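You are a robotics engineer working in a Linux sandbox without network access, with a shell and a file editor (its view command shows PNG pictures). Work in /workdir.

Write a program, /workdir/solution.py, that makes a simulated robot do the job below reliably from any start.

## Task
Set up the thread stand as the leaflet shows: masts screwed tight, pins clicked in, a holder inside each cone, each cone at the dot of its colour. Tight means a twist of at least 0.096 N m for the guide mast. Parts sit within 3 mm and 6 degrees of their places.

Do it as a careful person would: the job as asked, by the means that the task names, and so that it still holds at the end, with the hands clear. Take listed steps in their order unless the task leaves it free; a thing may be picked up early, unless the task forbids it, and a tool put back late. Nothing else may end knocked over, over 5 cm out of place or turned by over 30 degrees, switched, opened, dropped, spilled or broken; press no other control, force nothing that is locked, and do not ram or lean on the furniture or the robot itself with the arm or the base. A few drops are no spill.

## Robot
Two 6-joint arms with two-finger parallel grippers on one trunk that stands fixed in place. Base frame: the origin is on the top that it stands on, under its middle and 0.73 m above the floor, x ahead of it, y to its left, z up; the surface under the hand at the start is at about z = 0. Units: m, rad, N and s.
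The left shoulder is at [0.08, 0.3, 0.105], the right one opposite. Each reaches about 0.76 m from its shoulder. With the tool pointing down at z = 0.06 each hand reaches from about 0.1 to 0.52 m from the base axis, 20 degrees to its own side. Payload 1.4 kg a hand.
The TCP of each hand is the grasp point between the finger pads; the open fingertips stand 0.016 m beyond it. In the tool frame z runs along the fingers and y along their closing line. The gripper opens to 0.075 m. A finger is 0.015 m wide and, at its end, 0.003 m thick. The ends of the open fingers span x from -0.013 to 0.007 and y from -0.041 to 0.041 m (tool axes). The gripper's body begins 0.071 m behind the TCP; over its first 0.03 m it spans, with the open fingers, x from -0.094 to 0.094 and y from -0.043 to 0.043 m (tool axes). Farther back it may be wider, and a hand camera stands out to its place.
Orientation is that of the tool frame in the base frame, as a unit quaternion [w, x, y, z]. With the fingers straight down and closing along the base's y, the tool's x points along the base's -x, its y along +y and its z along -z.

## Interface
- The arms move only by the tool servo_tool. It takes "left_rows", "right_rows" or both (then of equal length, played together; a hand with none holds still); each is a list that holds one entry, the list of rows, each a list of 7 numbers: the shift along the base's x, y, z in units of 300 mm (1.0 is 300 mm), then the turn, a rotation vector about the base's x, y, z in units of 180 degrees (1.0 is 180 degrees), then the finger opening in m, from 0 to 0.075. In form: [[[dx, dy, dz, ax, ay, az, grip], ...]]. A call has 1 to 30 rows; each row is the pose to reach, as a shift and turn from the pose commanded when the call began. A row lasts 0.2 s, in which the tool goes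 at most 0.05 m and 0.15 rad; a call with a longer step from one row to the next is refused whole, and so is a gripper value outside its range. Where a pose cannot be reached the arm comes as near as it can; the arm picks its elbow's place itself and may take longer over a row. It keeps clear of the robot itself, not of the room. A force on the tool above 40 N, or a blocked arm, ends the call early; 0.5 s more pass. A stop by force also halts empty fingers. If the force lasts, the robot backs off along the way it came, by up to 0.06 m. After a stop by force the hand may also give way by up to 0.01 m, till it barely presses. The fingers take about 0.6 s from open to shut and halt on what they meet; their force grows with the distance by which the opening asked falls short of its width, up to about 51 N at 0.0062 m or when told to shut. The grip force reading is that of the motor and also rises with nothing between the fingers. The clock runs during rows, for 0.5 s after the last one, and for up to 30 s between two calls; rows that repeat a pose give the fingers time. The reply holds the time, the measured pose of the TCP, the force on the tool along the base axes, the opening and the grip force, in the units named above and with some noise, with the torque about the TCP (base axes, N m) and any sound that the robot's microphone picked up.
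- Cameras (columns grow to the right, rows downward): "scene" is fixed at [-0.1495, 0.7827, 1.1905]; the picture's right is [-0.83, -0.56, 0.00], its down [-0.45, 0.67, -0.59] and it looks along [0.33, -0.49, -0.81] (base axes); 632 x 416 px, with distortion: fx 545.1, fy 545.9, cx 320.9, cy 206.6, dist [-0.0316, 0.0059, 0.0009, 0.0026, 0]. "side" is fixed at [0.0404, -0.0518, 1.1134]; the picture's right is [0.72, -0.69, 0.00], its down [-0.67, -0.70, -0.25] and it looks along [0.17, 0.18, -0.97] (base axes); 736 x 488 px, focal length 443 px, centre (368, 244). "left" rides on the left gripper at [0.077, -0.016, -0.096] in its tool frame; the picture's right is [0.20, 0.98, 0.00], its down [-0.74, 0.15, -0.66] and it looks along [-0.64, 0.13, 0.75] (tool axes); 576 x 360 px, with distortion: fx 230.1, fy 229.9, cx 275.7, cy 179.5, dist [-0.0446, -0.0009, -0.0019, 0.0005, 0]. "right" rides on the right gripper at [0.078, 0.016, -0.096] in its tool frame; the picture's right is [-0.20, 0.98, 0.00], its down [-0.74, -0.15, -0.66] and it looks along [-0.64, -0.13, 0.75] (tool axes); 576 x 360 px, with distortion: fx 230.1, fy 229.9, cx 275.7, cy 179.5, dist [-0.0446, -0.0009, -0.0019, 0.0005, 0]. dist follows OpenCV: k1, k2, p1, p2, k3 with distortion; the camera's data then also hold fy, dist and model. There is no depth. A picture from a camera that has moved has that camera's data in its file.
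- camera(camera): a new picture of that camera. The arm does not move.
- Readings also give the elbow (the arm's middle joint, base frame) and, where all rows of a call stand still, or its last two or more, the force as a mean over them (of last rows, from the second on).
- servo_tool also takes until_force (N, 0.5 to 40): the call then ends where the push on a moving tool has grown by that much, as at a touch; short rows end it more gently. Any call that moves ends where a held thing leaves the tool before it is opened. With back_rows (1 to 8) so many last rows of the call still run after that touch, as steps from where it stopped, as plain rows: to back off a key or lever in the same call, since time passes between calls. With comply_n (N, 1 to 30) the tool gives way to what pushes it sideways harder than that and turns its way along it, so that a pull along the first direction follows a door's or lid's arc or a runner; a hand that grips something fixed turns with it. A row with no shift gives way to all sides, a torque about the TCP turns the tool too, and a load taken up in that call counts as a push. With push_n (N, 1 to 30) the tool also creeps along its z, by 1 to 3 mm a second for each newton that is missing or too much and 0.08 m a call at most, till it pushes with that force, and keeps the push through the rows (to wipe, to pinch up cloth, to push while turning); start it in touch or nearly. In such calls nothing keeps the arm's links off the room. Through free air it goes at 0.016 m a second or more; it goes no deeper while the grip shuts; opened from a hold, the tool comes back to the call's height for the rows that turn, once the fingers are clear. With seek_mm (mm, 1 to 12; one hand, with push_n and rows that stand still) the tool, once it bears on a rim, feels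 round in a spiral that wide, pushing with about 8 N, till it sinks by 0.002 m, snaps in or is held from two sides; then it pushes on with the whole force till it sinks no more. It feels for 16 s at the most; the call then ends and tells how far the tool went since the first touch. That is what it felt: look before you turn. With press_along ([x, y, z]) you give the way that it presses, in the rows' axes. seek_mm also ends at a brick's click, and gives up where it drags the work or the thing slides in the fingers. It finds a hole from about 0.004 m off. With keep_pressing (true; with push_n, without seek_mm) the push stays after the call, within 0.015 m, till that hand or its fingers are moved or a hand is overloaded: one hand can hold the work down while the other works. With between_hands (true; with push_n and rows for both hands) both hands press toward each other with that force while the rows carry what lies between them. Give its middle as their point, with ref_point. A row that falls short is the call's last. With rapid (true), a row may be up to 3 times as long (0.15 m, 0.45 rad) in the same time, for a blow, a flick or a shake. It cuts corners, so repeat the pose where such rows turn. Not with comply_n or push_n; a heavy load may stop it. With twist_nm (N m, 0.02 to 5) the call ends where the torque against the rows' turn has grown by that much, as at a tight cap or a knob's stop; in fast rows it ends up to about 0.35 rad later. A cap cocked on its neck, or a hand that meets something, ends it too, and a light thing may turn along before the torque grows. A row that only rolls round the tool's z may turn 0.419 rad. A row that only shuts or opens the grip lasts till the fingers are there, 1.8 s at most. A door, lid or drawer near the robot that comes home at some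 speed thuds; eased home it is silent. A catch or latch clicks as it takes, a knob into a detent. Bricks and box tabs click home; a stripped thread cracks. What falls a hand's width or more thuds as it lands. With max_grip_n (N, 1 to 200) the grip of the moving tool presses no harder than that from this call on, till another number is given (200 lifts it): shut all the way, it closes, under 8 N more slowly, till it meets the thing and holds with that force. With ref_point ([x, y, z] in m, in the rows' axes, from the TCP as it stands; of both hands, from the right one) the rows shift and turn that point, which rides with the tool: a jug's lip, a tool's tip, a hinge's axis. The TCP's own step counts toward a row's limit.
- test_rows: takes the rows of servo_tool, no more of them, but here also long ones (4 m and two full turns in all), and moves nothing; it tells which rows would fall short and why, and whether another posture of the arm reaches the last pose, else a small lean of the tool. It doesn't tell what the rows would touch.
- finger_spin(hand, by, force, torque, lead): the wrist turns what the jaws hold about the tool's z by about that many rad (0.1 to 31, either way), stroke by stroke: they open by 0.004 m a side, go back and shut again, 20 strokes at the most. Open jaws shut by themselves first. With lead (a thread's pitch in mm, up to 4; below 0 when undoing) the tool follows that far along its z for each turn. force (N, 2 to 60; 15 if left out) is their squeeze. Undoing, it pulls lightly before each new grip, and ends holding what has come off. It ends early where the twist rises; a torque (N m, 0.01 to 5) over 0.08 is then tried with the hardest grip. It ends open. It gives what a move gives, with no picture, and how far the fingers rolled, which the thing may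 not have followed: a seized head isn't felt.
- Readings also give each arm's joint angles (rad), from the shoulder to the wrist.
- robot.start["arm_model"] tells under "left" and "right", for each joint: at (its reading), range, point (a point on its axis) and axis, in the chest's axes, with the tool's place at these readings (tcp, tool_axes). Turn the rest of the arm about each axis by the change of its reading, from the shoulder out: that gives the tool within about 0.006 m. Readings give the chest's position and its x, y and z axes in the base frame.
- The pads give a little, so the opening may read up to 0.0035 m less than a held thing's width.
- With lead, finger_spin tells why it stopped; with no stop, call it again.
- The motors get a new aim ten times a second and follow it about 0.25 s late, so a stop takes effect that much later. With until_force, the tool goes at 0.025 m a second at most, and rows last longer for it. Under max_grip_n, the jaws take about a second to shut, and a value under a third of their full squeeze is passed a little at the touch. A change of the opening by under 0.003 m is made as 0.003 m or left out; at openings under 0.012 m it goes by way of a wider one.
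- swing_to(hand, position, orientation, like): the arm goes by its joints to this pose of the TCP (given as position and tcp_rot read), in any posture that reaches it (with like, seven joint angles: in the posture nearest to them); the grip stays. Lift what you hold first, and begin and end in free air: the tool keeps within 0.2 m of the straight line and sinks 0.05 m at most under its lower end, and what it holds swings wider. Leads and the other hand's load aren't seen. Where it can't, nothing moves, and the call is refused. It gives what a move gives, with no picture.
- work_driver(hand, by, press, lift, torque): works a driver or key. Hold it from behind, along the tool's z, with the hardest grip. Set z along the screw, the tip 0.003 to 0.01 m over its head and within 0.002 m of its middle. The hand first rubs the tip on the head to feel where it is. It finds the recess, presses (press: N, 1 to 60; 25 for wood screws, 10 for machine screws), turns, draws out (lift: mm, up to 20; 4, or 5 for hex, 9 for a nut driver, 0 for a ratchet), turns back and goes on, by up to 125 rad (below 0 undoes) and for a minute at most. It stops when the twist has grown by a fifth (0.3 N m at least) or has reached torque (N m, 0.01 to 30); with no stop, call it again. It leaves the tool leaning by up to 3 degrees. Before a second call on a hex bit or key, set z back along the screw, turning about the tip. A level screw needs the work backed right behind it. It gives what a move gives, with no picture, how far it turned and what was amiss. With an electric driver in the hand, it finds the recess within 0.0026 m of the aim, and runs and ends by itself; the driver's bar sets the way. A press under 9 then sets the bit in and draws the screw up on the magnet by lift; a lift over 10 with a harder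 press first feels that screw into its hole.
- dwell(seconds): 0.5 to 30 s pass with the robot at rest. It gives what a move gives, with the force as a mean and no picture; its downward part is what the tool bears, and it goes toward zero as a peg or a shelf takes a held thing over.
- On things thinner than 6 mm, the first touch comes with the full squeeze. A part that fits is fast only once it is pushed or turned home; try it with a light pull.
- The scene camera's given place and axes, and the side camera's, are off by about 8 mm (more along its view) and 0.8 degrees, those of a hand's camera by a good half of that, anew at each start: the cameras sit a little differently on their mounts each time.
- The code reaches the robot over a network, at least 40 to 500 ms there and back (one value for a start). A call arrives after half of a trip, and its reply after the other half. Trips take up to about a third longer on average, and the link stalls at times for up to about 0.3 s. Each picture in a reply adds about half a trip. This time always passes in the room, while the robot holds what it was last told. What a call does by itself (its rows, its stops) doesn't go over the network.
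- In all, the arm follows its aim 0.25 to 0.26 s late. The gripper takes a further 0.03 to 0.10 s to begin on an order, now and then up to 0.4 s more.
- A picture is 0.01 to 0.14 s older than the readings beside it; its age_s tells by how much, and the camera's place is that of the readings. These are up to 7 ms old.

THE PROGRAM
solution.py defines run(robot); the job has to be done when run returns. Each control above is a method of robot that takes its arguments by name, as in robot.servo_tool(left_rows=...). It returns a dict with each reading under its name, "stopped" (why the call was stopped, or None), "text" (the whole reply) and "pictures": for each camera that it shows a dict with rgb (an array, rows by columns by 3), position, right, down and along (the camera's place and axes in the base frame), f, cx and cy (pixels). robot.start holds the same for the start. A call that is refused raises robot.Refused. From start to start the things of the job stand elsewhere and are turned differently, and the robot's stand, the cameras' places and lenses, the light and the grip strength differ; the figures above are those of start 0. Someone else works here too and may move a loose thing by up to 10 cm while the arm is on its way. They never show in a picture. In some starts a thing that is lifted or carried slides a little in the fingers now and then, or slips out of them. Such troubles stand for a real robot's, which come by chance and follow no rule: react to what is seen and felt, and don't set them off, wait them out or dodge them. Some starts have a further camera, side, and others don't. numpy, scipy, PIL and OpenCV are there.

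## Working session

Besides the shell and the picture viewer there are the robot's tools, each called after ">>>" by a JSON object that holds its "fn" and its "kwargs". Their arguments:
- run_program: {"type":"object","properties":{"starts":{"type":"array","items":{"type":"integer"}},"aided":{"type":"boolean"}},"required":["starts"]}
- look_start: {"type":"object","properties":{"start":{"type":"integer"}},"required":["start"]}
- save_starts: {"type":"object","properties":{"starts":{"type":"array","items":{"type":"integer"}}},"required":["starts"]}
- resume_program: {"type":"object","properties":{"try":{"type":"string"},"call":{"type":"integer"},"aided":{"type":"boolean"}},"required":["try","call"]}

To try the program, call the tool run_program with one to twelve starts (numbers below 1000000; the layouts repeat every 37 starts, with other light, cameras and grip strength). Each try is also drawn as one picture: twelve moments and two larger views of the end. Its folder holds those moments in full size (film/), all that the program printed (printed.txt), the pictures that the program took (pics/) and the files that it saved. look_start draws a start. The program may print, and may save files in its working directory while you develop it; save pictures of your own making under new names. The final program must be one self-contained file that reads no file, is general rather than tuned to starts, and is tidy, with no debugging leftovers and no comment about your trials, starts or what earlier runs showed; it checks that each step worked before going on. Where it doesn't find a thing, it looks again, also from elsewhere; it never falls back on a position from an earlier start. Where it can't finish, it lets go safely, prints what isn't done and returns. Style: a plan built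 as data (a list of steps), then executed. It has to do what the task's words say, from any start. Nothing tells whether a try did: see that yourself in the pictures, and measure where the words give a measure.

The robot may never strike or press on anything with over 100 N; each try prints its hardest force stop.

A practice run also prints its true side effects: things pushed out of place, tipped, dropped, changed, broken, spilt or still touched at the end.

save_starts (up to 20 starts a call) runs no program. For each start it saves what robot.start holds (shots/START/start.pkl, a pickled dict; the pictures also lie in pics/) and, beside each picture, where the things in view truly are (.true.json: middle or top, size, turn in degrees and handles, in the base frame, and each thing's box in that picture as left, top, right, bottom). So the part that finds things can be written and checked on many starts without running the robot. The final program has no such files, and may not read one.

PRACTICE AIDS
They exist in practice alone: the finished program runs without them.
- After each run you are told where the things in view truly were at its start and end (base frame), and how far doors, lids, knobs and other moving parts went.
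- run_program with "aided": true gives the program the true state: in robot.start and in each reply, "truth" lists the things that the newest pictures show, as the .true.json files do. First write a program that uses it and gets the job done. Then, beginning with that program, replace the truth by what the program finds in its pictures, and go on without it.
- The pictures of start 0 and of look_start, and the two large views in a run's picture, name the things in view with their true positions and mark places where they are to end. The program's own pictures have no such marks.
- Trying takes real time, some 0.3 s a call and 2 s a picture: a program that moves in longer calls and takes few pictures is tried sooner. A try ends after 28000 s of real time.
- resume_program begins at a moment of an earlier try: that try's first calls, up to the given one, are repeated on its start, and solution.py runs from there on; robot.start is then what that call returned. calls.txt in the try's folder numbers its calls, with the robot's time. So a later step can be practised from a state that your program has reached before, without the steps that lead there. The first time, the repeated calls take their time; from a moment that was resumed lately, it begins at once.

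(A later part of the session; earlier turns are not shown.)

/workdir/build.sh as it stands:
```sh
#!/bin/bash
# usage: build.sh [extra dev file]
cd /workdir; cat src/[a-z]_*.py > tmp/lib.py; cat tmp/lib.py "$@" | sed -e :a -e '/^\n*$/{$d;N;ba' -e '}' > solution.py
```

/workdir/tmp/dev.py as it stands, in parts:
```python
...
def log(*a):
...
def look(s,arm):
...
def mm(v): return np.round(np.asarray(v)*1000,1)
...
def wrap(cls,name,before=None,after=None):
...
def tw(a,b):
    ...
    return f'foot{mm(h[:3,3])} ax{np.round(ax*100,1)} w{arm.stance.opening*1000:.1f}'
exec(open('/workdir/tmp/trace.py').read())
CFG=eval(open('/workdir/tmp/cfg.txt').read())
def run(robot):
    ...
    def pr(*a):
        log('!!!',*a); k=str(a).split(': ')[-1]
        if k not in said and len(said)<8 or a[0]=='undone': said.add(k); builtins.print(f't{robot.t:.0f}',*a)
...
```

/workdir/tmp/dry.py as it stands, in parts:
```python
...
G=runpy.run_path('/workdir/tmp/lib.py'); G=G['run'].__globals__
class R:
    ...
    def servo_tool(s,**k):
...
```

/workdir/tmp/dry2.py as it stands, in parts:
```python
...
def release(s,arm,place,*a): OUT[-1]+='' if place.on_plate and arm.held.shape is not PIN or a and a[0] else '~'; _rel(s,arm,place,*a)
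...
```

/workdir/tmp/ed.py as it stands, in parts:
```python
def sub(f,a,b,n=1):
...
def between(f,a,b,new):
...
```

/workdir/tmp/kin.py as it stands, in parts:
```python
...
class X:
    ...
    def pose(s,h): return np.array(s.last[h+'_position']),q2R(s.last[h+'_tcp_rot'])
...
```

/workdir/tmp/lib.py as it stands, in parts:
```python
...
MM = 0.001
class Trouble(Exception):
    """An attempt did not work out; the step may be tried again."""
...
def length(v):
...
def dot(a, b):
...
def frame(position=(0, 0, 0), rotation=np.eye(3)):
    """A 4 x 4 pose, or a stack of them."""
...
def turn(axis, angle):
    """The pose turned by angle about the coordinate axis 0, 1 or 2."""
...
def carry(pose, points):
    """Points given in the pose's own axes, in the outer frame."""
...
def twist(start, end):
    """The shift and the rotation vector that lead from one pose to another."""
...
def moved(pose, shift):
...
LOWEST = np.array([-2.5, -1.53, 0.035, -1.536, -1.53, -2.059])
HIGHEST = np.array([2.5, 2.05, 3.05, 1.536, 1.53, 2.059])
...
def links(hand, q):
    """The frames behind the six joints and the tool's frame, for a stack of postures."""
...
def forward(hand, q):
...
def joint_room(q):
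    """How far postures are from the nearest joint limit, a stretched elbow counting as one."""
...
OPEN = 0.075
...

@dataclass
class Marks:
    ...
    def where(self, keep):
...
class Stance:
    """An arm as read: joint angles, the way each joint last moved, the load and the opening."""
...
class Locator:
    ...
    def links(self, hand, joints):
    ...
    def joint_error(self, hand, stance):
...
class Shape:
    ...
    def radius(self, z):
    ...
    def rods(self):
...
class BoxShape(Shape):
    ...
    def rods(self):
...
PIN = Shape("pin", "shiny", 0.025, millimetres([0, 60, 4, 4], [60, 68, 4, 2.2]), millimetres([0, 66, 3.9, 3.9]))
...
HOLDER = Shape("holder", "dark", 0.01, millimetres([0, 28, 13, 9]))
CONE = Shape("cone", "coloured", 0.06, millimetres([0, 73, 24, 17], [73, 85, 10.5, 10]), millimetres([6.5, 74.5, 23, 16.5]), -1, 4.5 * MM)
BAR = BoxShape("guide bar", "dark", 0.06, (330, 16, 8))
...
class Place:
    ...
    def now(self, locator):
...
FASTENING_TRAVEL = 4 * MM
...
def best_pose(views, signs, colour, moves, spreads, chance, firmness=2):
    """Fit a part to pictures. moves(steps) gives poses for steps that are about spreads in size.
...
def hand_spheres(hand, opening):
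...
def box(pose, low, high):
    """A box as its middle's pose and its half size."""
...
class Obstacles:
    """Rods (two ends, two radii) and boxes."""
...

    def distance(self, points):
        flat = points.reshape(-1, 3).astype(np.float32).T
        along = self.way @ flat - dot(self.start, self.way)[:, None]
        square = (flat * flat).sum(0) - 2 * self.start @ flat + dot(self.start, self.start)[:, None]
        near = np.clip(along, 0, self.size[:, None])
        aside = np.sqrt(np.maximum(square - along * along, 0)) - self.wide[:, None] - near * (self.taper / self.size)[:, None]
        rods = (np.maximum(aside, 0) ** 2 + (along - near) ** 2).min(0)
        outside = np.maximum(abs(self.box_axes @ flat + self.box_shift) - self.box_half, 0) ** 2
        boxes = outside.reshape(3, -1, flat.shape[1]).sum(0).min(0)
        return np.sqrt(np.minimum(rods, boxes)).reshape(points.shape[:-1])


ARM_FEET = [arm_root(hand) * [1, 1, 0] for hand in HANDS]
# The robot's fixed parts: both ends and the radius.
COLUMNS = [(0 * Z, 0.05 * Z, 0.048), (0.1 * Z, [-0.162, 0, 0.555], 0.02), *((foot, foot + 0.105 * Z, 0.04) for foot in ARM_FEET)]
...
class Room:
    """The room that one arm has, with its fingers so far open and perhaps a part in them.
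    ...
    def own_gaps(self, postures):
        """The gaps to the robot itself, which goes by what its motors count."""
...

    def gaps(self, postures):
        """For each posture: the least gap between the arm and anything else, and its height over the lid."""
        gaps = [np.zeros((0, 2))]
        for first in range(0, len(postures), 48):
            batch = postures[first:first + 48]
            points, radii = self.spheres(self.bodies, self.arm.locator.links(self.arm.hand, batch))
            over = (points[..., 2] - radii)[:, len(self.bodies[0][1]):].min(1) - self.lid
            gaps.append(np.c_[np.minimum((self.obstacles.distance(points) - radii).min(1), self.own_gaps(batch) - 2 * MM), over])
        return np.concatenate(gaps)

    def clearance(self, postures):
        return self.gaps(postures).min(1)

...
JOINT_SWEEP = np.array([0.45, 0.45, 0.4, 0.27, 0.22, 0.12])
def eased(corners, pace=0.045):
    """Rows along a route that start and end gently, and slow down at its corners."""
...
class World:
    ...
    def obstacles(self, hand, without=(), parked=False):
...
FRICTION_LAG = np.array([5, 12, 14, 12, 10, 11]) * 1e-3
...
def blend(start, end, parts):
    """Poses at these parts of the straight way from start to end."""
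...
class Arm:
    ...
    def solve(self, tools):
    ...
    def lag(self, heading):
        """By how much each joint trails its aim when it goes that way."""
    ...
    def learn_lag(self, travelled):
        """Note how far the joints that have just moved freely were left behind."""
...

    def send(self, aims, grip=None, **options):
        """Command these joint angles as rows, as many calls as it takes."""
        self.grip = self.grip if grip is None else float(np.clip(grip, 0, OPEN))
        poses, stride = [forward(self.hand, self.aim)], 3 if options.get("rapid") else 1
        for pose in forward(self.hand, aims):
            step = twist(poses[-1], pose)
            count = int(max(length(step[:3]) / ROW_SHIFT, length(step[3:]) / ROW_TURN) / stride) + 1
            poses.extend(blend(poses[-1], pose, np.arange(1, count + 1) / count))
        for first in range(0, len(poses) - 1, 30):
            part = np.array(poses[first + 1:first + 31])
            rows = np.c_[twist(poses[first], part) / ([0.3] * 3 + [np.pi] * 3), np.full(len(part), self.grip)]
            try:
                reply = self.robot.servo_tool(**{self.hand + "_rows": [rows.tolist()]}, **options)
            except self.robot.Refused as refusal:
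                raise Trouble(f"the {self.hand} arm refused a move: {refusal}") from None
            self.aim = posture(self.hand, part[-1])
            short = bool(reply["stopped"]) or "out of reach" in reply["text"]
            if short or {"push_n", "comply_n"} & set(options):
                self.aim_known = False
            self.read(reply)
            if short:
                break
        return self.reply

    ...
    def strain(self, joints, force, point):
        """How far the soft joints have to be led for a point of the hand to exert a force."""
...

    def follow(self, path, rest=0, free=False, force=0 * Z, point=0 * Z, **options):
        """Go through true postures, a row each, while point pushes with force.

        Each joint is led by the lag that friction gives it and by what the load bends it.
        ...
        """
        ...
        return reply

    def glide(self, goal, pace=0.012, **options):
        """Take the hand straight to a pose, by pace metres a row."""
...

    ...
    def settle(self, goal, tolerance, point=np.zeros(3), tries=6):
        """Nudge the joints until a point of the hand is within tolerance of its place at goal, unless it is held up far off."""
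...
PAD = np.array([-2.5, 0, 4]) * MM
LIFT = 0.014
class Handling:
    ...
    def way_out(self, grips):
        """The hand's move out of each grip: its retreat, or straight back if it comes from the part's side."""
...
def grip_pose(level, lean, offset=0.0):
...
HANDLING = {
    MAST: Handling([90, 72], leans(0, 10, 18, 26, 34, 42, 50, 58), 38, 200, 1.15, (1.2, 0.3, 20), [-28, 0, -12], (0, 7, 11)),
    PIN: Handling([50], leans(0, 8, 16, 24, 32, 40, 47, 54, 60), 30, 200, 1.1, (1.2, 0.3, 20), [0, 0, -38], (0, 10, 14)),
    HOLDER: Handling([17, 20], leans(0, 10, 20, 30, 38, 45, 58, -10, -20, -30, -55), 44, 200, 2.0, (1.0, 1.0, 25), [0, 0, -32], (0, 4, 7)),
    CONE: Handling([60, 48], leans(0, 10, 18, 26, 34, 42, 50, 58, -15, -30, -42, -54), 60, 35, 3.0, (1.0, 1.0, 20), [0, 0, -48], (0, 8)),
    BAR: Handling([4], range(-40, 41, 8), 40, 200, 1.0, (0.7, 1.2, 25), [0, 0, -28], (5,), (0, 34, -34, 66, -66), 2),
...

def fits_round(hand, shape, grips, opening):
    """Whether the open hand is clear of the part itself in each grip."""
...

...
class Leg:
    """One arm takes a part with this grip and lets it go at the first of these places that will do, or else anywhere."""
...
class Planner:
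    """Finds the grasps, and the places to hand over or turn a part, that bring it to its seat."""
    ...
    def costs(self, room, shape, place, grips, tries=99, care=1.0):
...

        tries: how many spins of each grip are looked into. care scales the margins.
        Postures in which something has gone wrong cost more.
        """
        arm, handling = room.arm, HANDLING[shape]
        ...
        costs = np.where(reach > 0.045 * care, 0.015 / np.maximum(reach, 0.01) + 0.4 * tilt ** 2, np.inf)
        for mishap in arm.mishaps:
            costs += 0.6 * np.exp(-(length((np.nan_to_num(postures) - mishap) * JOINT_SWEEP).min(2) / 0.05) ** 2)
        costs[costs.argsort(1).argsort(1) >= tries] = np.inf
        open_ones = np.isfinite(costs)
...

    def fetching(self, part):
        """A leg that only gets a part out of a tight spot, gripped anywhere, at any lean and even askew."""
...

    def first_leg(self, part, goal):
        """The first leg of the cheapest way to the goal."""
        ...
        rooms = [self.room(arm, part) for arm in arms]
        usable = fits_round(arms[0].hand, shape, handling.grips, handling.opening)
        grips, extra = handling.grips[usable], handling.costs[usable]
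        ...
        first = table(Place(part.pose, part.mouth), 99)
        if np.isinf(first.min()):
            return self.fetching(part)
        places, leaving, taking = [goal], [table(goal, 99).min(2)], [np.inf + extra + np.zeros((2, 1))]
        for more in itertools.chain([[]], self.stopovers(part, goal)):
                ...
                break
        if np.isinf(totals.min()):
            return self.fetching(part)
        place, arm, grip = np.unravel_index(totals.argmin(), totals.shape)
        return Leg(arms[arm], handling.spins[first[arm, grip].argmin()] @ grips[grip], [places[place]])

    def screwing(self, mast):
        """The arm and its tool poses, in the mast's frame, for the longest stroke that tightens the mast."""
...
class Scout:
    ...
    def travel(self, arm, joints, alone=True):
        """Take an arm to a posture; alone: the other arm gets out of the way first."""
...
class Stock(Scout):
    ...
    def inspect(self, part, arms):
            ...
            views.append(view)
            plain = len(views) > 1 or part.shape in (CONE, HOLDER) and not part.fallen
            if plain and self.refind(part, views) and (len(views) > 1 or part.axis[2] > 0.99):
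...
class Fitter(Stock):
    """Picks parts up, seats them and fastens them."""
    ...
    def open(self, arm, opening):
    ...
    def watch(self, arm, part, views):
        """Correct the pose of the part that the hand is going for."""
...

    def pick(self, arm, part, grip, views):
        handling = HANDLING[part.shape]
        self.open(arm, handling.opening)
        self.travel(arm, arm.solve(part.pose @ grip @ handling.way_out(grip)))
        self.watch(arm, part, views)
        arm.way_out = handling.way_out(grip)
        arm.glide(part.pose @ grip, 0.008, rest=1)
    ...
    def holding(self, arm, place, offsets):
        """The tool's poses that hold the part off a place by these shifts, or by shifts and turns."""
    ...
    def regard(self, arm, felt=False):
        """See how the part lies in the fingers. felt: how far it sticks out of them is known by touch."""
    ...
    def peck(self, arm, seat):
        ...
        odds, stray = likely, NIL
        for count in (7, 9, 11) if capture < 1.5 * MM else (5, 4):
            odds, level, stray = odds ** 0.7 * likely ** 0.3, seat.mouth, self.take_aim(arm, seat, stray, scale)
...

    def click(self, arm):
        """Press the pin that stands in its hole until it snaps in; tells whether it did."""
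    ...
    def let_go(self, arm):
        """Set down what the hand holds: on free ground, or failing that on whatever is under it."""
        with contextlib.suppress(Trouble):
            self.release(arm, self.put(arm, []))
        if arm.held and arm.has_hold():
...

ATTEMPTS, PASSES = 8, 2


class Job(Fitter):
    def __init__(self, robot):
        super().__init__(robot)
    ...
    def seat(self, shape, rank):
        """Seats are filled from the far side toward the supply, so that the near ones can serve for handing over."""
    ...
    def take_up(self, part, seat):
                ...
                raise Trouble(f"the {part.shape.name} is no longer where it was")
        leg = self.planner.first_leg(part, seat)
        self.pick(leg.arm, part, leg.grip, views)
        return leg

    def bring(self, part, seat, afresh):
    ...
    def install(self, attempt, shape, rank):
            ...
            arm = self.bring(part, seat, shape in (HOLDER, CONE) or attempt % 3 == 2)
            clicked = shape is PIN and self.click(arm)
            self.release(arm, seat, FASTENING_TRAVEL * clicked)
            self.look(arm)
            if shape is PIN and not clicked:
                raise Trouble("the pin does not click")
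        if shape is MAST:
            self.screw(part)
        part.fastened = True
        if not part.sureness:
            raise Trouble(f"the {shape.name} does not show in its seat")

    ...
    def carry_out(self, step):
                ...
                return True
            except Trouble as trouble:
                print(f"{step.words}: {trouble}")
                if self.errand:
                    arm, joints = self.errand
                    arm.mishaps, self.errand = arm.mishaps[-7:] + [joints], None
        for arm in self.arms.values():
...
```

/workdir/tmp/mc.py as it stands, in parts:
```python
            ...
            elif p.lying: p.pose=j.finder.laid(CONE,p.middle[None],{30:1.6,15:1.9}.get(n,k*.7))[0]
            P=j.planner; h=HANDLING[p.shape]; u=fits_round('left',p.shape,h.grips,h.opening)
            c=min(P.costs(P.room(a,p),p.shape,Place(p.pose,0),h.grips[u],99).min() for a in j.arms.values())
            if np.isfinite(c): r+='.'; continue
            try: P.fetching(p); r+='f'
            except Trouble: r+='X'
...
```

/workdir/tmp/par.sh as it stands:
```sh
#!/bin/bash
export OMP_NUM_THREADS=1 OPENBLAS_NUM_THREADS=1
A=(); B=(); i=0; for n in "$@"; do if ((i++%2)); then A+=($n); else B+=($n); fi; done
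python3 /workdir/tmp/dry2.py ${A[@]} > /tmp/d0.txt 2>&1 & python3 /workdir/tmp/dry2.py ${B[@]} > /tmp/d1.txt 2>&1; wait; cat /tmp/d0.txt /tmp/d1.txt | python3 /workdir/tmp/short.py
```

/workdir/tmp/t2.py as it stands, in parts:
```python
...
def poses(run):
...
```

```bash
cd /workdir/tmp; cat ed.py; cat > p_.py <<'E'
from ed import *
# signed distances, gaps split
between('f_plan',"    def distance(self, points):","ARM_FEET =",'''    def distance(self, points):
        """How far points are from the nearest obstacle; negative inside it."""
        flat = points.reshape(-1, 3).astype(np.float32).T
        along = self.way @ flat - dot(self.start, self.way)[:, None]
        square = (flat * flat).sum(0) - 2 * self.start @ flat + dot(self.start, self.start)[:, None]
        near = np.clip(along, 0, self.size[:, None])
        aside = np.sqrt(np.maximum(square - along * along, 0)) - self.wide[:, None] - near * (self.taper / self.size)[:, None]
        faces = (abs(self.box_axes @ flat + self.box_shift) - self.box_half).reshape(3, -1, flat.shape[1])
        outside = np.minimum((np.maximum(aside, 0) ** 2 + (along - near) ** 2).min(0), (np.maximum(faces, 0) ** 2).sum(0).min(0))
        inside = np.minimum((aside * (along == near)).min(0), faces.max(0).min(0))
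        return (np.sqrt(outside) + np.minimum(inside, 0)).reshape(points.shape[:-1])


''')
between('f_plan',"    def gaps(self, postures):","    def clearance(",'''    def gaps_to_things(self, postures):
        """For each posture: the least gap between the arm and the obstacles, and its height over the lid."""
        gaps = [np.zeros((0, 2))]
        for first in range(0, len(postures), 48):
            points, radii = self.spheres(self.bodies, self.arm.locator.links(self.arm.hand, postures[first:first + 48]))
            over = (points[..., 2] - radii)[:, len(self.bodies[0][1]):].min(1) - self.lid
            gaps.append(np.c_[(self.obstacles.distance(points) - radii).min(1), over])
        return np.concatenate(gaps)

    def gaps(self, postures):
        """The same, with the robot itself among the obstacles."""
        gaps = self.gaps_to_things(postures)
        for first in range(0, len(postures), 200):
            batch = slice(first, first + 200)
            gaps[batch, 0] = np.minimum(gaps[batch, 0], self.own_gaps(postures[batch]) - 2 * MM)
        return gaps

''')
sub('g_arm','''            rows = np.c_[twist(poses[first], part) / ([0.3] * 3 + [np.pi] * 3), np.full(len(part), self.grip)]
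            try:
                reply = self.robot.servo_tool(**{self.hand + "_rows": [rows.tolist()]}, **options)
''','''            try:
                reply = self.robot.servo_tool(**self.rows(poses[first], part), **options)
''')
sub('g_arm','''    def send(self, aims''','''    def rows(self, start, poses):
        rows = np.c_[twist(start, poses) / ([0.3] * 3 + [np.pi] * 3), np.full(len(poses), self.grip)]
        return {self.hand + "_rows": [rows.tolist()]}

    def send(self, aims''')
between('g_arm',"    def follow(self","    def glide(",'''    def aims(self, path, force=0 * Z, point=0 * Z):
        """What to command for true postures while point pushes with force, and how much of that is due to loads.

        Each joint is led by the lag that friction gives it and by what the load bends it.
        """
        here, heading = self.joints, self.stance.heading
        lead, aims = np.clip(self.aim - self.bias - self.stance.q, -1.8 * FRICTION_LAG, 1.8 * FRICTION_LAG), []
        for joints in path:
            going = abs(joints - here) > 0.0015
            way = np.where(going, np.sign(joints - here), heading)
            lead = np.where(going, self.lag(way), lead)
            here, heading = np.where(going, joints, here), way
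            stance = Stance(joints - self.locator.joint_error(self.hand, self.stance), heading, self.stance.load)
            aims.append(joints - self.locator.joint_error(self.hand, stance) + lead)
        bias = self.strain(path, Z * 9.81 * self.stance.load, self.load_at) + self.strain(path, force, point)
        return np.clip(aims + bias, LOWEST, HIGHEST), bias

    def may_follow(self, path):
        """Whether the robot, which keeps the hand off its own body, would let it go through these postures."""
        try:
            reply = self.robot.test_rows(**self.rows(forward(self.hand, self.aim), forward(self.hand, self.aims(path)[0])))
        except self.robot.Refused:
            return True
        return "would meet" not in reply["text"] or "other arm" in reply["text"]

    def follow(self, path, rest=0, free=False, force=0 * Z, point=0 * Z, **options):
        """Go through true postures, a row each, while point pushes with force.

        rest: rows of standing still at the end. free: nothing is touched on the way.
        """
        if not joint_room(np.asarray(path)).min() > -0.6:
            raise Trouble(f"the {self.hand} hand cannot reach that far")
        aims, bias = self.aims(path, force, point)
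        start, self.bias = self.stance.q, bias[-1]
        reply = self.send(np.r_[aims, np.tile(aims[-1], (rest, 1))], **options)
        if free and self.aim_known:
            self.learn_lag(self.stance.q - start)
        return reply

''')
between('h_grasp',"def fits_round(","@dataclass",'''def gaps_round(shape, grips, opening):
    """How far the open hand is from the part itself in each grip."""
    spheres = hand_spheres("left", opening)
    return (Obstacles(shape.rods(), [box(frame(Z), -X, X)]).distance(carry(grips, spheres[:, :3])) - spheres[:, 3]).min(1)


def dread(ways, mishaps):
    """What it costs that ways come near postures in which something has gone wrong."""
    return sum(0.6 * np.exp(-(length((np.nan_to_num(ways) - mishap) * JOINT_SWEEP).min(-1) / 0.05) ** 2) for mishap in mishaps)


''')
sub('h_grasp','''        for mishap in arm.mishaps:
            costs += 0.6 * np.exp(-(length((np.nan_to_num(postures) - mishap) * JOINT_SWEEP).min(2) / 0.05) ** 2)
''','''        costs += dread(postures, arm.mishaps)
''')
sub('h_grasp','''        tries: how many spins of each grip are looked into. care scales the margins.
        Postures in which something has gone wrong cost more.
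''','''        tries: how many spins of each grip are looked into. care scales the margins.
''')
between('h_grasp',"    def fetching(self","    def first_leg(",'''    def allowed(self, arm, part, grip):
        """Whether the hand can get into a grip and lift the part. Near the robot's body, the robot is asked."""
        room, tool = self.room(arm, part), part.pose @ grip
        way = arm.solve(np.r_[blend(tool @ HANDLING[part.shape].way_out(grip), tool, [0, 0.5, 1]), [moved(tool, Z * LIFT)]])
        if arm.room(way).min() < 0 or room.gaps_to_things(way)[:, 0].min() < 0:
            return False
        if room.own_gaps(way).min() > 0.018:
            return True
        try:
            route = eased(room.route(arm.joints, way[0]))
        except Trouble:
            return False
        return arm.may_follow(np.r_[route[:-1:len(route) // 24 + 1], way])

    def odd_grips(self, arm, part, barred):
        """Grips of any kind, bred from random ones for the room that they leave: for each its cost, its posture and itself."""
        shape, handling, room = part.shape, HANDLING[part.shape], self.room(arm, part)
        deepest = np.clip(18 * MM - 0.7 * shape.radius(0), 7 * MM, 14 * MM)
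        low, high = np.array([[-4, 0.3, -0.13 * (shape is BAR), -2.6, -1.1, 0], [4, 0.75, 0.13 * (shape is BAR), 2.6, 1.1, deepest]])

        def rate(genes):
            spin, level, offset, lean, skew, shallow = genes.reshape(-1, 6).T
            grips = turn(2, np.pi * (spin > 0) if shape is BAR else spin) @ grip_pose(level * shape.height, lean, offset)
            grips = grips @ frame(PAD) @ turn(2, skew) @ frame(-PAD - np.outer(shallow, Z))
            tools = part.pose @ grips
            ways = arm.solve(np.stack([tools, tools @ handling.way_out(grips), moved(tools, Z * (part.mouth + LIFT))], 1))
            near = (joint_room(ways).min(1) > -0.1) & (tools[:, 2, 2] < 0)
            costs, lack = np.full((2, len(grips)), np.inf)
            if near.any():
                reach = arm.room(ways[near]).min(1)
                gaps = room.gaps_to_things(ways[near].reshape(-1, 6)).reshape(-1, 6).min(1)
                own = room.own_gaps(ways[near].reshape(-1, 6)).reshape(-1, 3).min(1)
                lack[near] = np.maximum([0.1 * (0.035 - reach), 2.5 * MM - gaps, -8 * MM - own,
                                         2 * MM - gaps_round(shape, grips[near], handling.opening)], 0).sum(0)
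                costs[near] = (0.015 / np.maximum(reach, 0.035) + 0.002 / np.maximum(gaps - MM, MM) + 0.4 * (1 + tools[near, 2, 2])
                               + np.logaddexp(0, (5 * MM - own) / (3 * MM)) + dread(ways[near], arm.mishaps + barred))
            costs += 2 * skew ** 2 + 60 * shallow + abs(level - 0.55) + 8 * abs(offset) + 1000 * lack
            return costs, lack, ways[:, 0], grips

        genes = self.chance.uniform(low, high, (6000, 6))
        genes = genes[rate(genes)[0].argsort()[:20]]
        for scatter in (0.06, 0.05, 0.04, 0.03, 0.02, 0.015, 0.01):
            changes = self.chance.normal(size=(20, 14, 6)) * scatter * (high - low) * [0.7, 3, 3, 0.7, 1.5, 3]
            brood = np.clip(genes[:, None] + changes * (np.arange(14) > 0)[:, None], low, high)
            genes = brood[np.arange(20), rate(brood)[0].reshape(20, -1).argmin(1)]
        return [(cost, joints, grip) for cost, lack, joints, grip in zip(*rate(genes)) if lack < 0.5 * MM]

    def fetching(self, part):
        """A leg that only gets a part out of a tight spot, gripped anywhere, at any lean and even askew."""
        barred = {arm: [] for arm in self.world.arms.values()}
        for _ in range(3):
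            offers = [(*offer, arm) for arm in barred for offer in self.odd_grips(arm, part, barred[arm])]
            for _, joints, grip, arm in sorted(offers, key=lambda offer: offer[0])[:12]:
                if self.allowed(arm, part, grip):
                    return Leg(arm, grip, [])
                barred[arm].append(joints)
        raise Trouble(f"no grasp reaches the {part.shape.name}")

''')
sub('h_grasp',"usable = fits_round(arms[0].hand, shape, handling.grips, handling.opening)","usable = gaps_round(shape, handling.grips, handling.opening) > 2 * MM")
sub('h_grasp','''        if np.isinf(first.min()):
            return self.fetching(part)
''','''        if first.min() > 2.5:
            return self.fetching(part)
''')
sub('h_grasp','''        if np.isinf(totals.min()):
            return self.fetching(part)
        place, arm, grip = np.unravel_index(totals.argmin(), totals.shape)
        return Leg(arms[arm], handling.spins[first[arm, grip].argmin()] @ grips[grip], [places[place]])
''','''        place, arm, grip = np.unravel_index(totals.argmin(), totals.shape)
        leg = Leg(arms[arm], handling.spins[first[arm, grip].argmin()] @ grips[grip], [places[place]])
        return leg if np.isfinite(totals.min()) and self.allowed(leg.arm, part, leg.grip) else self.fetching(part)
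''')
sub('k_skills','''    def pick(self, arm, part, grip, views):
        handling = HANDLING[part.shape]
        self.open(arm, handling.opening)
        self.travel(arm, arm.solve(part.pose @ grip @ handling.way_out(grip)))
        self.watch(arm, part, views)
        arm.way_out''','''    def approach(self, arm, part, grip, views):
        """Bring the hand before a grip; tells whether that can still be had, as things look from there."""
        handling = HANDLING[part.shape]
        self.open(arm, handling.opening)
        self.travel(arm, arm.solve(part.pose @ grip @ handling.way_out(grip)))
        self.watch(arm, part, views)
        return self.planner.allowed(arm, part, grip)

    def pick(self, arm, part, grip, views):
        handling = HANDLING[part.shape]
        arm.way_out''')
sub('l_job','''        leg = self.planner.first_leg(part, seat)
        self.pick(leg.arm, part, leg.grip, views)
        return leg
''','''        for _ in range(4):
            leg = self.planner.first_leg(part, seat)
            if self.approach(leg.arm, part, leg.grip, views):
                self.pick(leg.arm, part, leg.grip, views)
                return leg
        raise Trouble(f"the hand finds no room at the {part.shape.name}")
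''')
sub('l_job','arm.mishaps[-7:]','arm.mishaps[-15:]')
sub('j_stock',"part.shape in (CONE, HOLDER) and not part.fallen","part.shape is CONE and not part.fallen")
sub('k_skills',"else (5, 4):","else (5, 6, 8):")
E
python p_.py; cd ..; ./build.sh; cd tmp; grep -n "fits_round" *.py | grep -v "^lib" | cut -c1-80; sed -n 1,200p dry2.py; cat b2.py | head -30
```

```text
def sub(f,a,b,n=1):
    f='/workdir/'+f; s=open(f).read(); assert s.count(a)>=1,(f,a); assert n==0 or s.count(a)==n,(f,a,s.count(a)); open(f,'w').write(s.replace(a,b))
def between(f,a,b,new):
    f='/workdir/'+f; s=open(f).read(); i=s.index(a); j=s.index(b,i) if b else len(s); open(f,'w').write(s[:i]+new+s[j:])
mc.py:14:            P=j.planner; h=HANDLING[p.shape]; u=fits_round('left',p.sha
p2.py:4:    us=fits_round('left',sh,h.grips,h.opening); print('usable',us.sum(),
p_.py:86:between('h_grasp',"def fits_round(","@dataclass",'''def gaps_round(shap
p_.py:165:sub('h_grasp',"usable = fits_round(arms[0].hand, shape, handling.grips
pl.py:7:        sh=part.shape; H=HANDLING[sh]; print(n,sh.name,np.round(part.mid
# kinematic dry run of the whole job on true layouts: python3 dry2.py start...
import sys; args=sys.argv[1:]; sys.argv=sys.argv[:1]
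exec(open('/workdir/tmp/dry.py').read()); globals().update({k:v for k,v in G.items() if k not in('R','run','__name__')})
def stock(s,rounds=0):
    if s.world.parts: return
    lo=s.locator; M=lo.mat; F=s.finder; s.eyes.dot_colours=np.arange(5)+1j
    s.add(Part(BAR,M@frame([.06,0,.008])@turn(2,np.pi/2),sureness=1)); s.add(Part(RACK,M@frame([.09,-.315,0])@turn(2,np.pi/2),WOOD,sureness=1))
    for y in(-.07,.07): s.add(Part(MAST,M@frame([.125,y,0]),sureness=1))
    perm=s.chance.permutation(5)
    for sh,name in((HOLDER,'holders'),(CONE,'cones')):
        for i,t in enumerate(L[name]):
            A=turn(2,np.pi if 0<t['tilt']<40 else np.random.default_rng(SEED).uniform(0,7))@turn(1,np.radians(t['tilt'])) if t['tilt'] else np.eye(4)
            s.add(Part(sh,F.rested(sh,np.array([t['centre']]),A[None])[0],s.eyes.dot_colours[perm[i]] if sh is CONE else None,sureness=1))
def survey(s):
    take_in(s.eyes,View(s.robot.st['pictures']['left']),'left',s.arms['left'].stance); s.eyes.whites['right']=np.ones(3); s.world.mat_known=True; s.world.leaflet_votes=np.where(abs(LEAFLET_LINE)<.21,1,-1); stock(s); s.lid=TALLEST_LOOSE
    for a in s.arms.values(): s.choose_rest(a)
G['STIFFNESS']=G['STIFFNESS']*1e3; Stock.survey=survey; Stock.get_bearings=lambda s:0; Stock.take_stock=stock; Stock.refind=lambda *a:True; Stock.look=lambda s,a: type('V',(),dict(pose=s.locator.camera(a.hand,a.stance),eye=s.locator.camera(a.hand,a.stance)[:3,3]))
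_to=Fitter.touch_off
def touch_off(s,arm,seat):
    h=arm.in_hand; _to(s,arm,seat); arm.take(arm.held,h)
Fitter.touch_off=touch_off
Fitter.watch=lambda *a:0; Fitter.regard=lambda *a:0; Fitter.click=lambda *a:True
def close(s,arm,w,*q): arm.hold(1,w)
Fitter.close=close
_r=R.reply
def reply(s):
    r=_r(s); 
    for h in s.T: r[h+'_moment']=[0,0,1. if s.g[h]<.02 else 0]
    return r
R.reply=reply
_pick=Fitter.pick; OUT=[]
def pick(s,arm,part,grip,v):
    OUT.append(f"{part.shape.name[0].upper() if part.upright else part.shape.name[0]}{arm.hand[0]}{np.degrees(np.arctan2(-grip[2,0],-grip[2,2])):.0f}"+(f's{np.degrees(np.arcsin(grip[2,1])):.0f}' if abs(grip[2,1])>.001 else '')); _pick(s,arm,part,grip,v)
Fitter.pick=pick
_rel=Fitter.release
def release(s,arm,place,*a): OUT[-1]+='' if place.on_plate and arm.held.shape is not PIN or a and a[0] else '~'; _rel(s,arm,place,*a)
Fitter.release=release; G['BEARING']=.002
def refind(s,p,v):
    if p.lying: p.pose=s.finder.laid(p.shape,p.middle[None],np.arctan2(p.axis[1],p.axis[0]))[0]
    return True
Stock.refind=refind
_sc=Planner.screwing
def screwing(s,m):
    a,g,d=_sc(s,m); OUT.append(f"[{a.hand[0]}{np.degrees(np.arctan2(-g[0,2,0],-g[0,2,2])):.0f}/{len(g)-1}]"); return a,g,d
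Planner.screwing=screwing
if os.environ.get('ODD'):
    _i=Job.install
    def install(s,attempt,shape,rank):
        if shape in(MAST,PIN) or shape is not BAR and rank<4:
            s.clear_hands(0); seat=s.seat(shape,rank); P=[p for p in s.parts(shape) if not p.fastened]; p=max(P,key=lambda p:p.axis[2]); odd=[q for q in P if q is not p]
            if shape is CONE:
                c=s.eyes.dot_colours[SEATS[CONE].index(seat)]; o=s.parts(CONE,c)[0]; o.colour,p.colour=p.colour,c
            p.seat=seat; p.local=seat.pose; p.pose=seat.now(s.locator); p.fastened=True; return
        if shape is not BAR: _i(s,attempt,shape,rank)
    for st in PLAN:
        if st.action is _i: st.action=install
for n in args:
    L=lay.layout(int(n)%37); SEED=int(n); t=time.time(); r=R(int(n)%37); OUT.clear(); G['print']=lambda *a: OUT.append('!'+a[0]) if 'set up' not in a[0] else 0
    G['PASSES']=1; G['run'](r); print(n,'calls',r.n,'cpu',round(time.time()-t),*OUT,flush=True)
from dv import *
ch=np.random.default_rng(0)
for i,H0 in ((123,None),(124,0)):
    v=load(glob.glob(f'/workdir/runs/031_start25/v{i:03d}.pkl')[0])
    if i==123: H=v.held[1]
    v.depth[3:-3,3:-3]=9
    for hull in hand_hulls(v.opening): v.hide_hull(carry(v.tool,hull),4)
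    along=H[:3,0]; ways = np.r_[np.c_[[np.cross(Y, along), Y, along], np.zeros((3, 3))], np.c_[np.zeros((2, 3)), [Y, np.cross(Y, along)]]]
    moves=lambda st: v.tool @ nudge(frame(PAD), st @ ways) @ frame(-PAD) @ H
    for k in (1,1,[2.5,1,2.5,3,1],[2.5,1,2.5,3,1]):
        P,m=best_pose([v],Part(TELLTALES[BAR],None),moves,HANDLING[BAR].play*k,ch); P=inverse(v.tool)@P
        print(i,P[:3,3]*1000,P[:3,0]*100,round(m,1))Traceback (most recent call last):
  File "/workdir/tmp/p_.py", line 3, in <module>
    between('f_plan',"    def distance(self, points):","ARM_FEET =",'''    def distance(self, points):
    ~~~~~~~^^^^^^^^^^^^^^^^^^^^^^^^^^^^^^^^^^^^^^^^^^^^^^^^^^^^^^^^^^^^^^^^^^^^^^^^^^^^^^^^^^^^^^^^^^^
            """How far points are from the nearest obstacle; negative inside it."""
            ^^^^^^^^^^^^^^^^^^^^^^^^^^^^^^^^^^^^^^^^^^^^^^^^^^^^^^^^^^^^^^^^^^^^^^^
    ...<10 lines>...
    
    
    ''')
    ^^^^
  File "/workdir/tmp/ed.py", line 4, in between
    f='/workdir/'+f; s=open(f).read(); i=s.index(a); j=s.index(b,i) if b else len(s); open(f,'w').write(s[:i]+new+s[j:])
                       ~~~~^^^
FileNotFoundError: [Errno 2] No such file or directory: '/workdir/f_plan'
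```

```bash
cd /workdir/tmp; sed -i "s#f='/workdir/'+f;#f='/workdir/'+(f if '.' in f else 'src/'+f+'.py');#" ed.py; python p_.py; cd ..; ./build.sh; cd tmp; sed -i "s/u=fits_round('left',p.shape,h.grips,h.opening)/u=gaps_round(p.shape,h.grips,h.opening)>.002/; s/if np.isfinite(c): r+='.'; continue/if c<2.5: r+='.'; continue/" mc.py; cat dry.py | head -40
```

```text
# kinematic dry run of solution.py on true layouts: python3 dry.py start...
import sys,os,pickle,runpy,numpy as np,time
sys.path.insert(0,'/workdir/tmp'); import lay
from scipy.spatial.transform import Rotation
os.makedirs('/tmp/dry',exist_ok=True); os.chdir('/tmp/dry')
G=runpy.run_path('/workdir/tmp/lib.py'); G=G['run'].__globals__
class R:
    class Refused(Exception): pass
    def __init__(s,n):
        s.st=pickle.load(open(f'/workdir/shots/{n}/start.pkl','rb')); s.T={h:G['read_pose'](s.st,h) for h in('left','right')}; s.g={h:.075 for h in s.T}; s.t=0; s.n=0; s.start=s.reply()
    def reply(s):
        r=dict(s.st,stopped=None,text='t:',t=s.t); s.n+=1
        for h,T in s.T.items():
            x=Rotation.from_matrix(T[:3,:3]).as_quat(); r[h+'_position']=T[:3,3].tolist(); r[h+'_tcp_rot']=[x[3],*x[:3]]; r[h+'_grip_width']=s.g[h]
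        return r
    def servo_tool(s,**k):
        for h in s.T:
            if h+'_rows' in k: r=np.array(k[h+'_rows'][0]); s.T[h]=G['nudge'](s.T[h],r[-1,:6]*([.3]*3+[np.pi]*3)); s.g[h]=r[-1,6]; s.t+=.2*len(r)+.7
        return s.reply()
    def swing_to(s,hand,position,orientation,like): return s.reply()
    def dwell(s,**k): return s.reply()
    def camera(s,camera): return dict(pictures=s.st['pictures'])
def take_in(s,view,hand,stance,*a):
    lo=s.locator; p=L['plate']; b=L['bar'][0]; lo.state[lo.at['plate']]=[*p['centre'][:2],np.radians(p['yaw']+90)]
    lo.mat=G['level_pose'](*b['centre'][:2],np.radians(b['yaw']+90),.009)@G['frame']([-.06,0,0]); s.whites[hand]=np.ones(3)
    view.pose=lo.camera(hand,stance); view.plate_seen=view.plate_met=view.mat_seen=view.mat_met=0; return True
G['Eyes'].take_in=take_in; G['Locator'].centre_mat=lambda *a:0; G['FRICTION_LAG']*=1e-3
for n in sys.argv[1:]:
    L=lay.layout(int(n)); t=time.time(); r=R(int(n)); G['run'](r); print('start',n,'calls',r.n,'t',round(r.t),'cpu',round(time.time()-t))
```

```bash
cd /workdir/tmp; python - <<'E'
from ed import *
sub('tmp/dry.py',"    def dwell(s,**k)",'''    def test_rows(s,**k):
        (key,rows),=k.items(); h=key[:-5]; r=np.array(rows[0]); assert len(r)<=30; s.n+=1; s.tests=getattr(s,'tests',0)+1
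        Q=G['posture'](h,G['nudge'](s.T[h],r[:,:6]*([.3]*3+[np.pi]*3))); a=type('A',(),dict(hand=h,counted=staticmethod(lambda q:q)))
        return dict(text="the arm would meet the robot's body" if G['Room'](a,None,.075).own_gaps(Q).min()<-.002 else 'ok')
    def dwell(s,**k)''')
sub('tmp/mc.py',"try: P.fetching(p); r+='f'","try: t=time.time(); l=P.fetching(p); R_=P.room(l.arm,p); q=l.arm.solve(p.pose@l.grip)[None]; r+=f' f{l.arm.hand[0]}({R_.gaps_to_things(q)[0,0]*1000:.0f},{R_.own_gaps(q)[0]*1000:.0f},s{np.degrees(np.arcsin(l.grip[2,1])):.0f},{time.time()-t:.0f}s)'")
E
export OMP_NUM_THREADS=1 OPENBLAS_NUM_THREADS=1; (timeout 550 python mc.py 0 3 9 15 20 > o1.txt 2>&1 &); timeout 550 python mc.py 28 29 30 34; sleep 20; cat o1.txt
```

```text
28 h[ 170. -323.]  fr(4,10,s27,1s) fr(5,10,s-5,1s) fr(4,8,s31,1s) fr(5,12,s-4,1s) fr(4,15,s-10,1s) fr(4,12,s16,1s) fr(3,10,s-11,1s) fr(4,9,s-24,1s) fr(6,15,s6,1s) fr(5,10,s22,1s)
29 h[ 107. -403.]  fr(8,8,s10,1s)... fr(8,9,s14,1s).. fr(6,10,s7,1s)..
30 h[ 158. -351.]  fr(6,11,s-14,1s). fr(3,10,s8,1s). fr(4,10,s29,1s). fr(5,11,s-23,1s) fr(4,9,s-19,1s) fr(4,13,s17,1s) fr(5,12,s-17,1s)
34 h[ 154. -346.]  fr(7,6,s-2,1s)...... fr(9,7,s1,1s)..
0 h[ 121. -381.]  fr(10,7,s3,1s)... fr(8,5,s3,1s).... fr(9,5,s3,1s)
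3 h[  52. -423.]  fr(10,4,s-1,1s)... fr(10,4,s-0,1s).. fr(11,7,s-3,1s). fr(7,6,s-2,1s)
9 h[ 104. -190.]  fl(7,12,s10,3s) fr(6,12,s18,1s) fr(6,15,s13,1s) fr(7,14,s15,1s) fr(7,10,s25,1s) fl(7,12,s6,2s) fl(7,13,s8,2s) fr(6,17,s14,1s) fr(7,13,s14,1s) fl(4,8,s21,2s)
15 h[ 156. -229.] . fr(7,12,s15,1s) fr(4,12,s-8,1s) fr(6,13,s23,1s). fr(7,16,s-6,1s). fr(3,13,s-10,1s)..
20 h[ 140. -270.]  fl(7,7,s-1,1s) fr(12,7,s0,1s) fr(8,6,s-1,1s). fr(10,-1,s-0,1s). fr(11,7,s-1,1s) fr(11,3,s-0,1s). fl(7,-1,s-2,1s)
```

```bash
cd /workdir/tmp; cat > p_.py <<'E'
from ed import *
sub('k_skills','''    def click(self, arm):''','''    def centre(self, arm, seat):
        """Ease a cone, which has play on its holder, off the plate and into the middle of its seat."""
        clear = Z * (self.offset(arm, seat)[2] + 2 * MM)
        arm.glide(self.holding(arm, seat, clear), rest=1)
        self.regard(arm, felt=True)
        arm.settle(self.holding(arm, seat, clear), 0.7 * MM, carry(arm.in_hand, CONE.middle))

    def astray(self, part, view):
        """How far a picture shows a part to stand from the middle of its seat."""
        pose, _ = best_pose([view], part.signs, part.colour, lambda steps: moved(part.pose, steps @ [X, Y]), [2 * MM] * 2, self.chance)
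        return length((pose - part.pose)[:2, 3])

    def click(self, arm):''')
sub('l_job','''            clicked = shape is PIN and self.click(arm)
            self.release(arm, seat, FASTENING_TRAVEL * clicked)
            self.look(arm)
            if shape is PIN and not clicked:
                raise Trouble("the pin does not click")
''','''            clicked = shape is PIN and self.click(arm)
            if shape is CONE:
                self.centre(arm, seat)
            self.release(arm, seat, FASTENING_TRAVEL * clicked)
            view = self.look(arm)
            if shape is PIN and not clicked:
                raise Trouble("the pin does not click")
            if shape is CONE and attempt < 3 and self.astray(part, view) > MOST_ASTRAY:
                raise Trouble("the cone stands off its middle")
''')
sub('l_job','''ATTEMPTS, PASSES = 8, 2
''','''ATTEMPTS, PASSES = 8, 2
MOST_ASTRAY = 2.5 * MM
# Pictures or readings that make no sense fail an attempt like any other trouble.
SETBACKS = (Trouble, ValueError, IndexError, cv2.error)
''')
sub('l_job','''            except Trouble as trouble:
                print(''','''            except SETBACKS as trouble:
                print(''')
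sub('l_job','''                with contextlib.suppress(Trouble):
                    self.let_go(arm)''','''                with contextlib.suppress(*SETBACKS):
                    self.let_go(arm)''')
sub('tmp/dev.py',"        log('!!!',*a);","        if sys.exc_info()[0] not in(None,Trouble): a=(*a,traceback.format_exc()[-700:])\n        log('!!!',*a);")
open('trace.py','a').write('''wrap(Fitter,'astray',None,lambda s,r,*a:f'{r*1000:.1f}')
wrap(Fitter,'centre',lambda s,a,p:f'off {mm(s.offset(a,p))}',lambda s,r,a,p:f'{tw(p.now(s.locator),a.tool@a.in_hand)}')
wrap(Arm,'may_follow',None,lambda s,r,p:f'{s.hand[0]} {r} own {Room(s,None,OPEN).own_gaps(p[-4:]).min()*1000:.0f}')
''')
sub('tmp/dry2.py',"Fitter.watch=lambda *a:0; Fitter.regard=lambda *a:0;","Fitter.watch=lambda *a:0; Fitter.astray=lambda *a:0; Fitter.regard=lambda *a,**k:0;")
E
python p_.py; cd ..; ./build.sh; cd tmp; time ODD=1 ./par.sh 0 1 2 3 5 6 7 8 9 15 16 19 20 22 23 26 28 29 30 31 32 33 34 35
```

```text
0 calls 93 cpu 17 Hr-30s3~ Hr10 cl78~ Cl0 !put guide bar on masts (1 of 1)
1 calls 71 cpu 6 Hr10 cl-54~ Cl34 !put guide bar on masts (1 of 1)
2 calls 82 cpu 12 Hr-43s-10~ Hl0 Cl0 !put guide bar on masts (1 of 1)
3 calls 58 cpu 3 Hr0 Cr34 !put guide bar on masts (1 of 1)
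5 calls 77 cpu 16 Hr10 cl106~ cl66 !put guide bar on masts (1 of 1)
6 calls 68 cpu 5 Hr10 cl-66 !put guide bar on masts (1 of 1)
7 calls 63 cpu 5 Hr10 cl-66 !put guide bar on masts (1 of 1)
8 calls 73 cpu 9 Hr-10 cl-78~ Cl10 !put guide bar on masts (1 of 1)
9 calls 114 cpu 36 hr99s-23~ hl92~ hl66~ Hl0 Cl34 !put guide bar on masts (1 of 1)
15 calls 95 cpu 29 hr116s-19~ hr106~ hr58 cl-54 !put guide bar on masts (1 of 1)
16 calls 64 cpu 4 Hr10 cl-54 !put guide bar on masts (1 of 1)
19 calls 73 cpu 6 Hr10 cl-54~ Cl34 !put guide bar on masts (1 of 1)
20 calls 60 cpu 2 Hr0 Cl10 !put guide bar on masts (1 of 1)
22 calls 64 cpu 4 Hr-10 cl-66 !put guide bar on masts (1 of 1)
23 calls 62 cpu 6 Hr10 cl-54 !put guide bar on masts (1 of 1)
26 calls 87 cpu 6 Hr0 cl-78s11~ cl-54~ Cl10 !put guide bar on masts (1 of 1)
28 calls 92 cpu 15 hr81s6~ hr-55~ Hr10 Cl0 !put guide bar on masts (1 of 1)
29 calls 62 cpu 3 Hr-10 Cl34 !put guide bar on masts (1 of 1)
30 calls 107 cpu 25 hr-111s31~ hr-66~ Hr-10 cl106~ cl66 !put guide bar on masts (1 of 1)
31 calls 77 cpu 16 Hr10 cl106~ cl66 !put guide bar on masts (1 of 1)
32 calls 71 cpu 11 Hr10 cl78~ Cl0 !put guide bar on masts (1 of 1)
33 calls 63 cpu 4 Hr10 cl-54 !put guide bar on masts (1 of 1)
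34 calls 60 cpu 3 Hr0 Cl18 !put guide bar on masts (1 of 1)
35 calls 76 cpu 10 Hr10 cl-78~ Cl0 !put guide bar on masts (1 of 1)
real	2m32.977s
user	4m10.192s
sys	0m2.243s
```

```bash
cd /workdir
cat tmp/cfg.txt; ./build.sh tmp/dev.py
```

```text
dict(halt=0)
```

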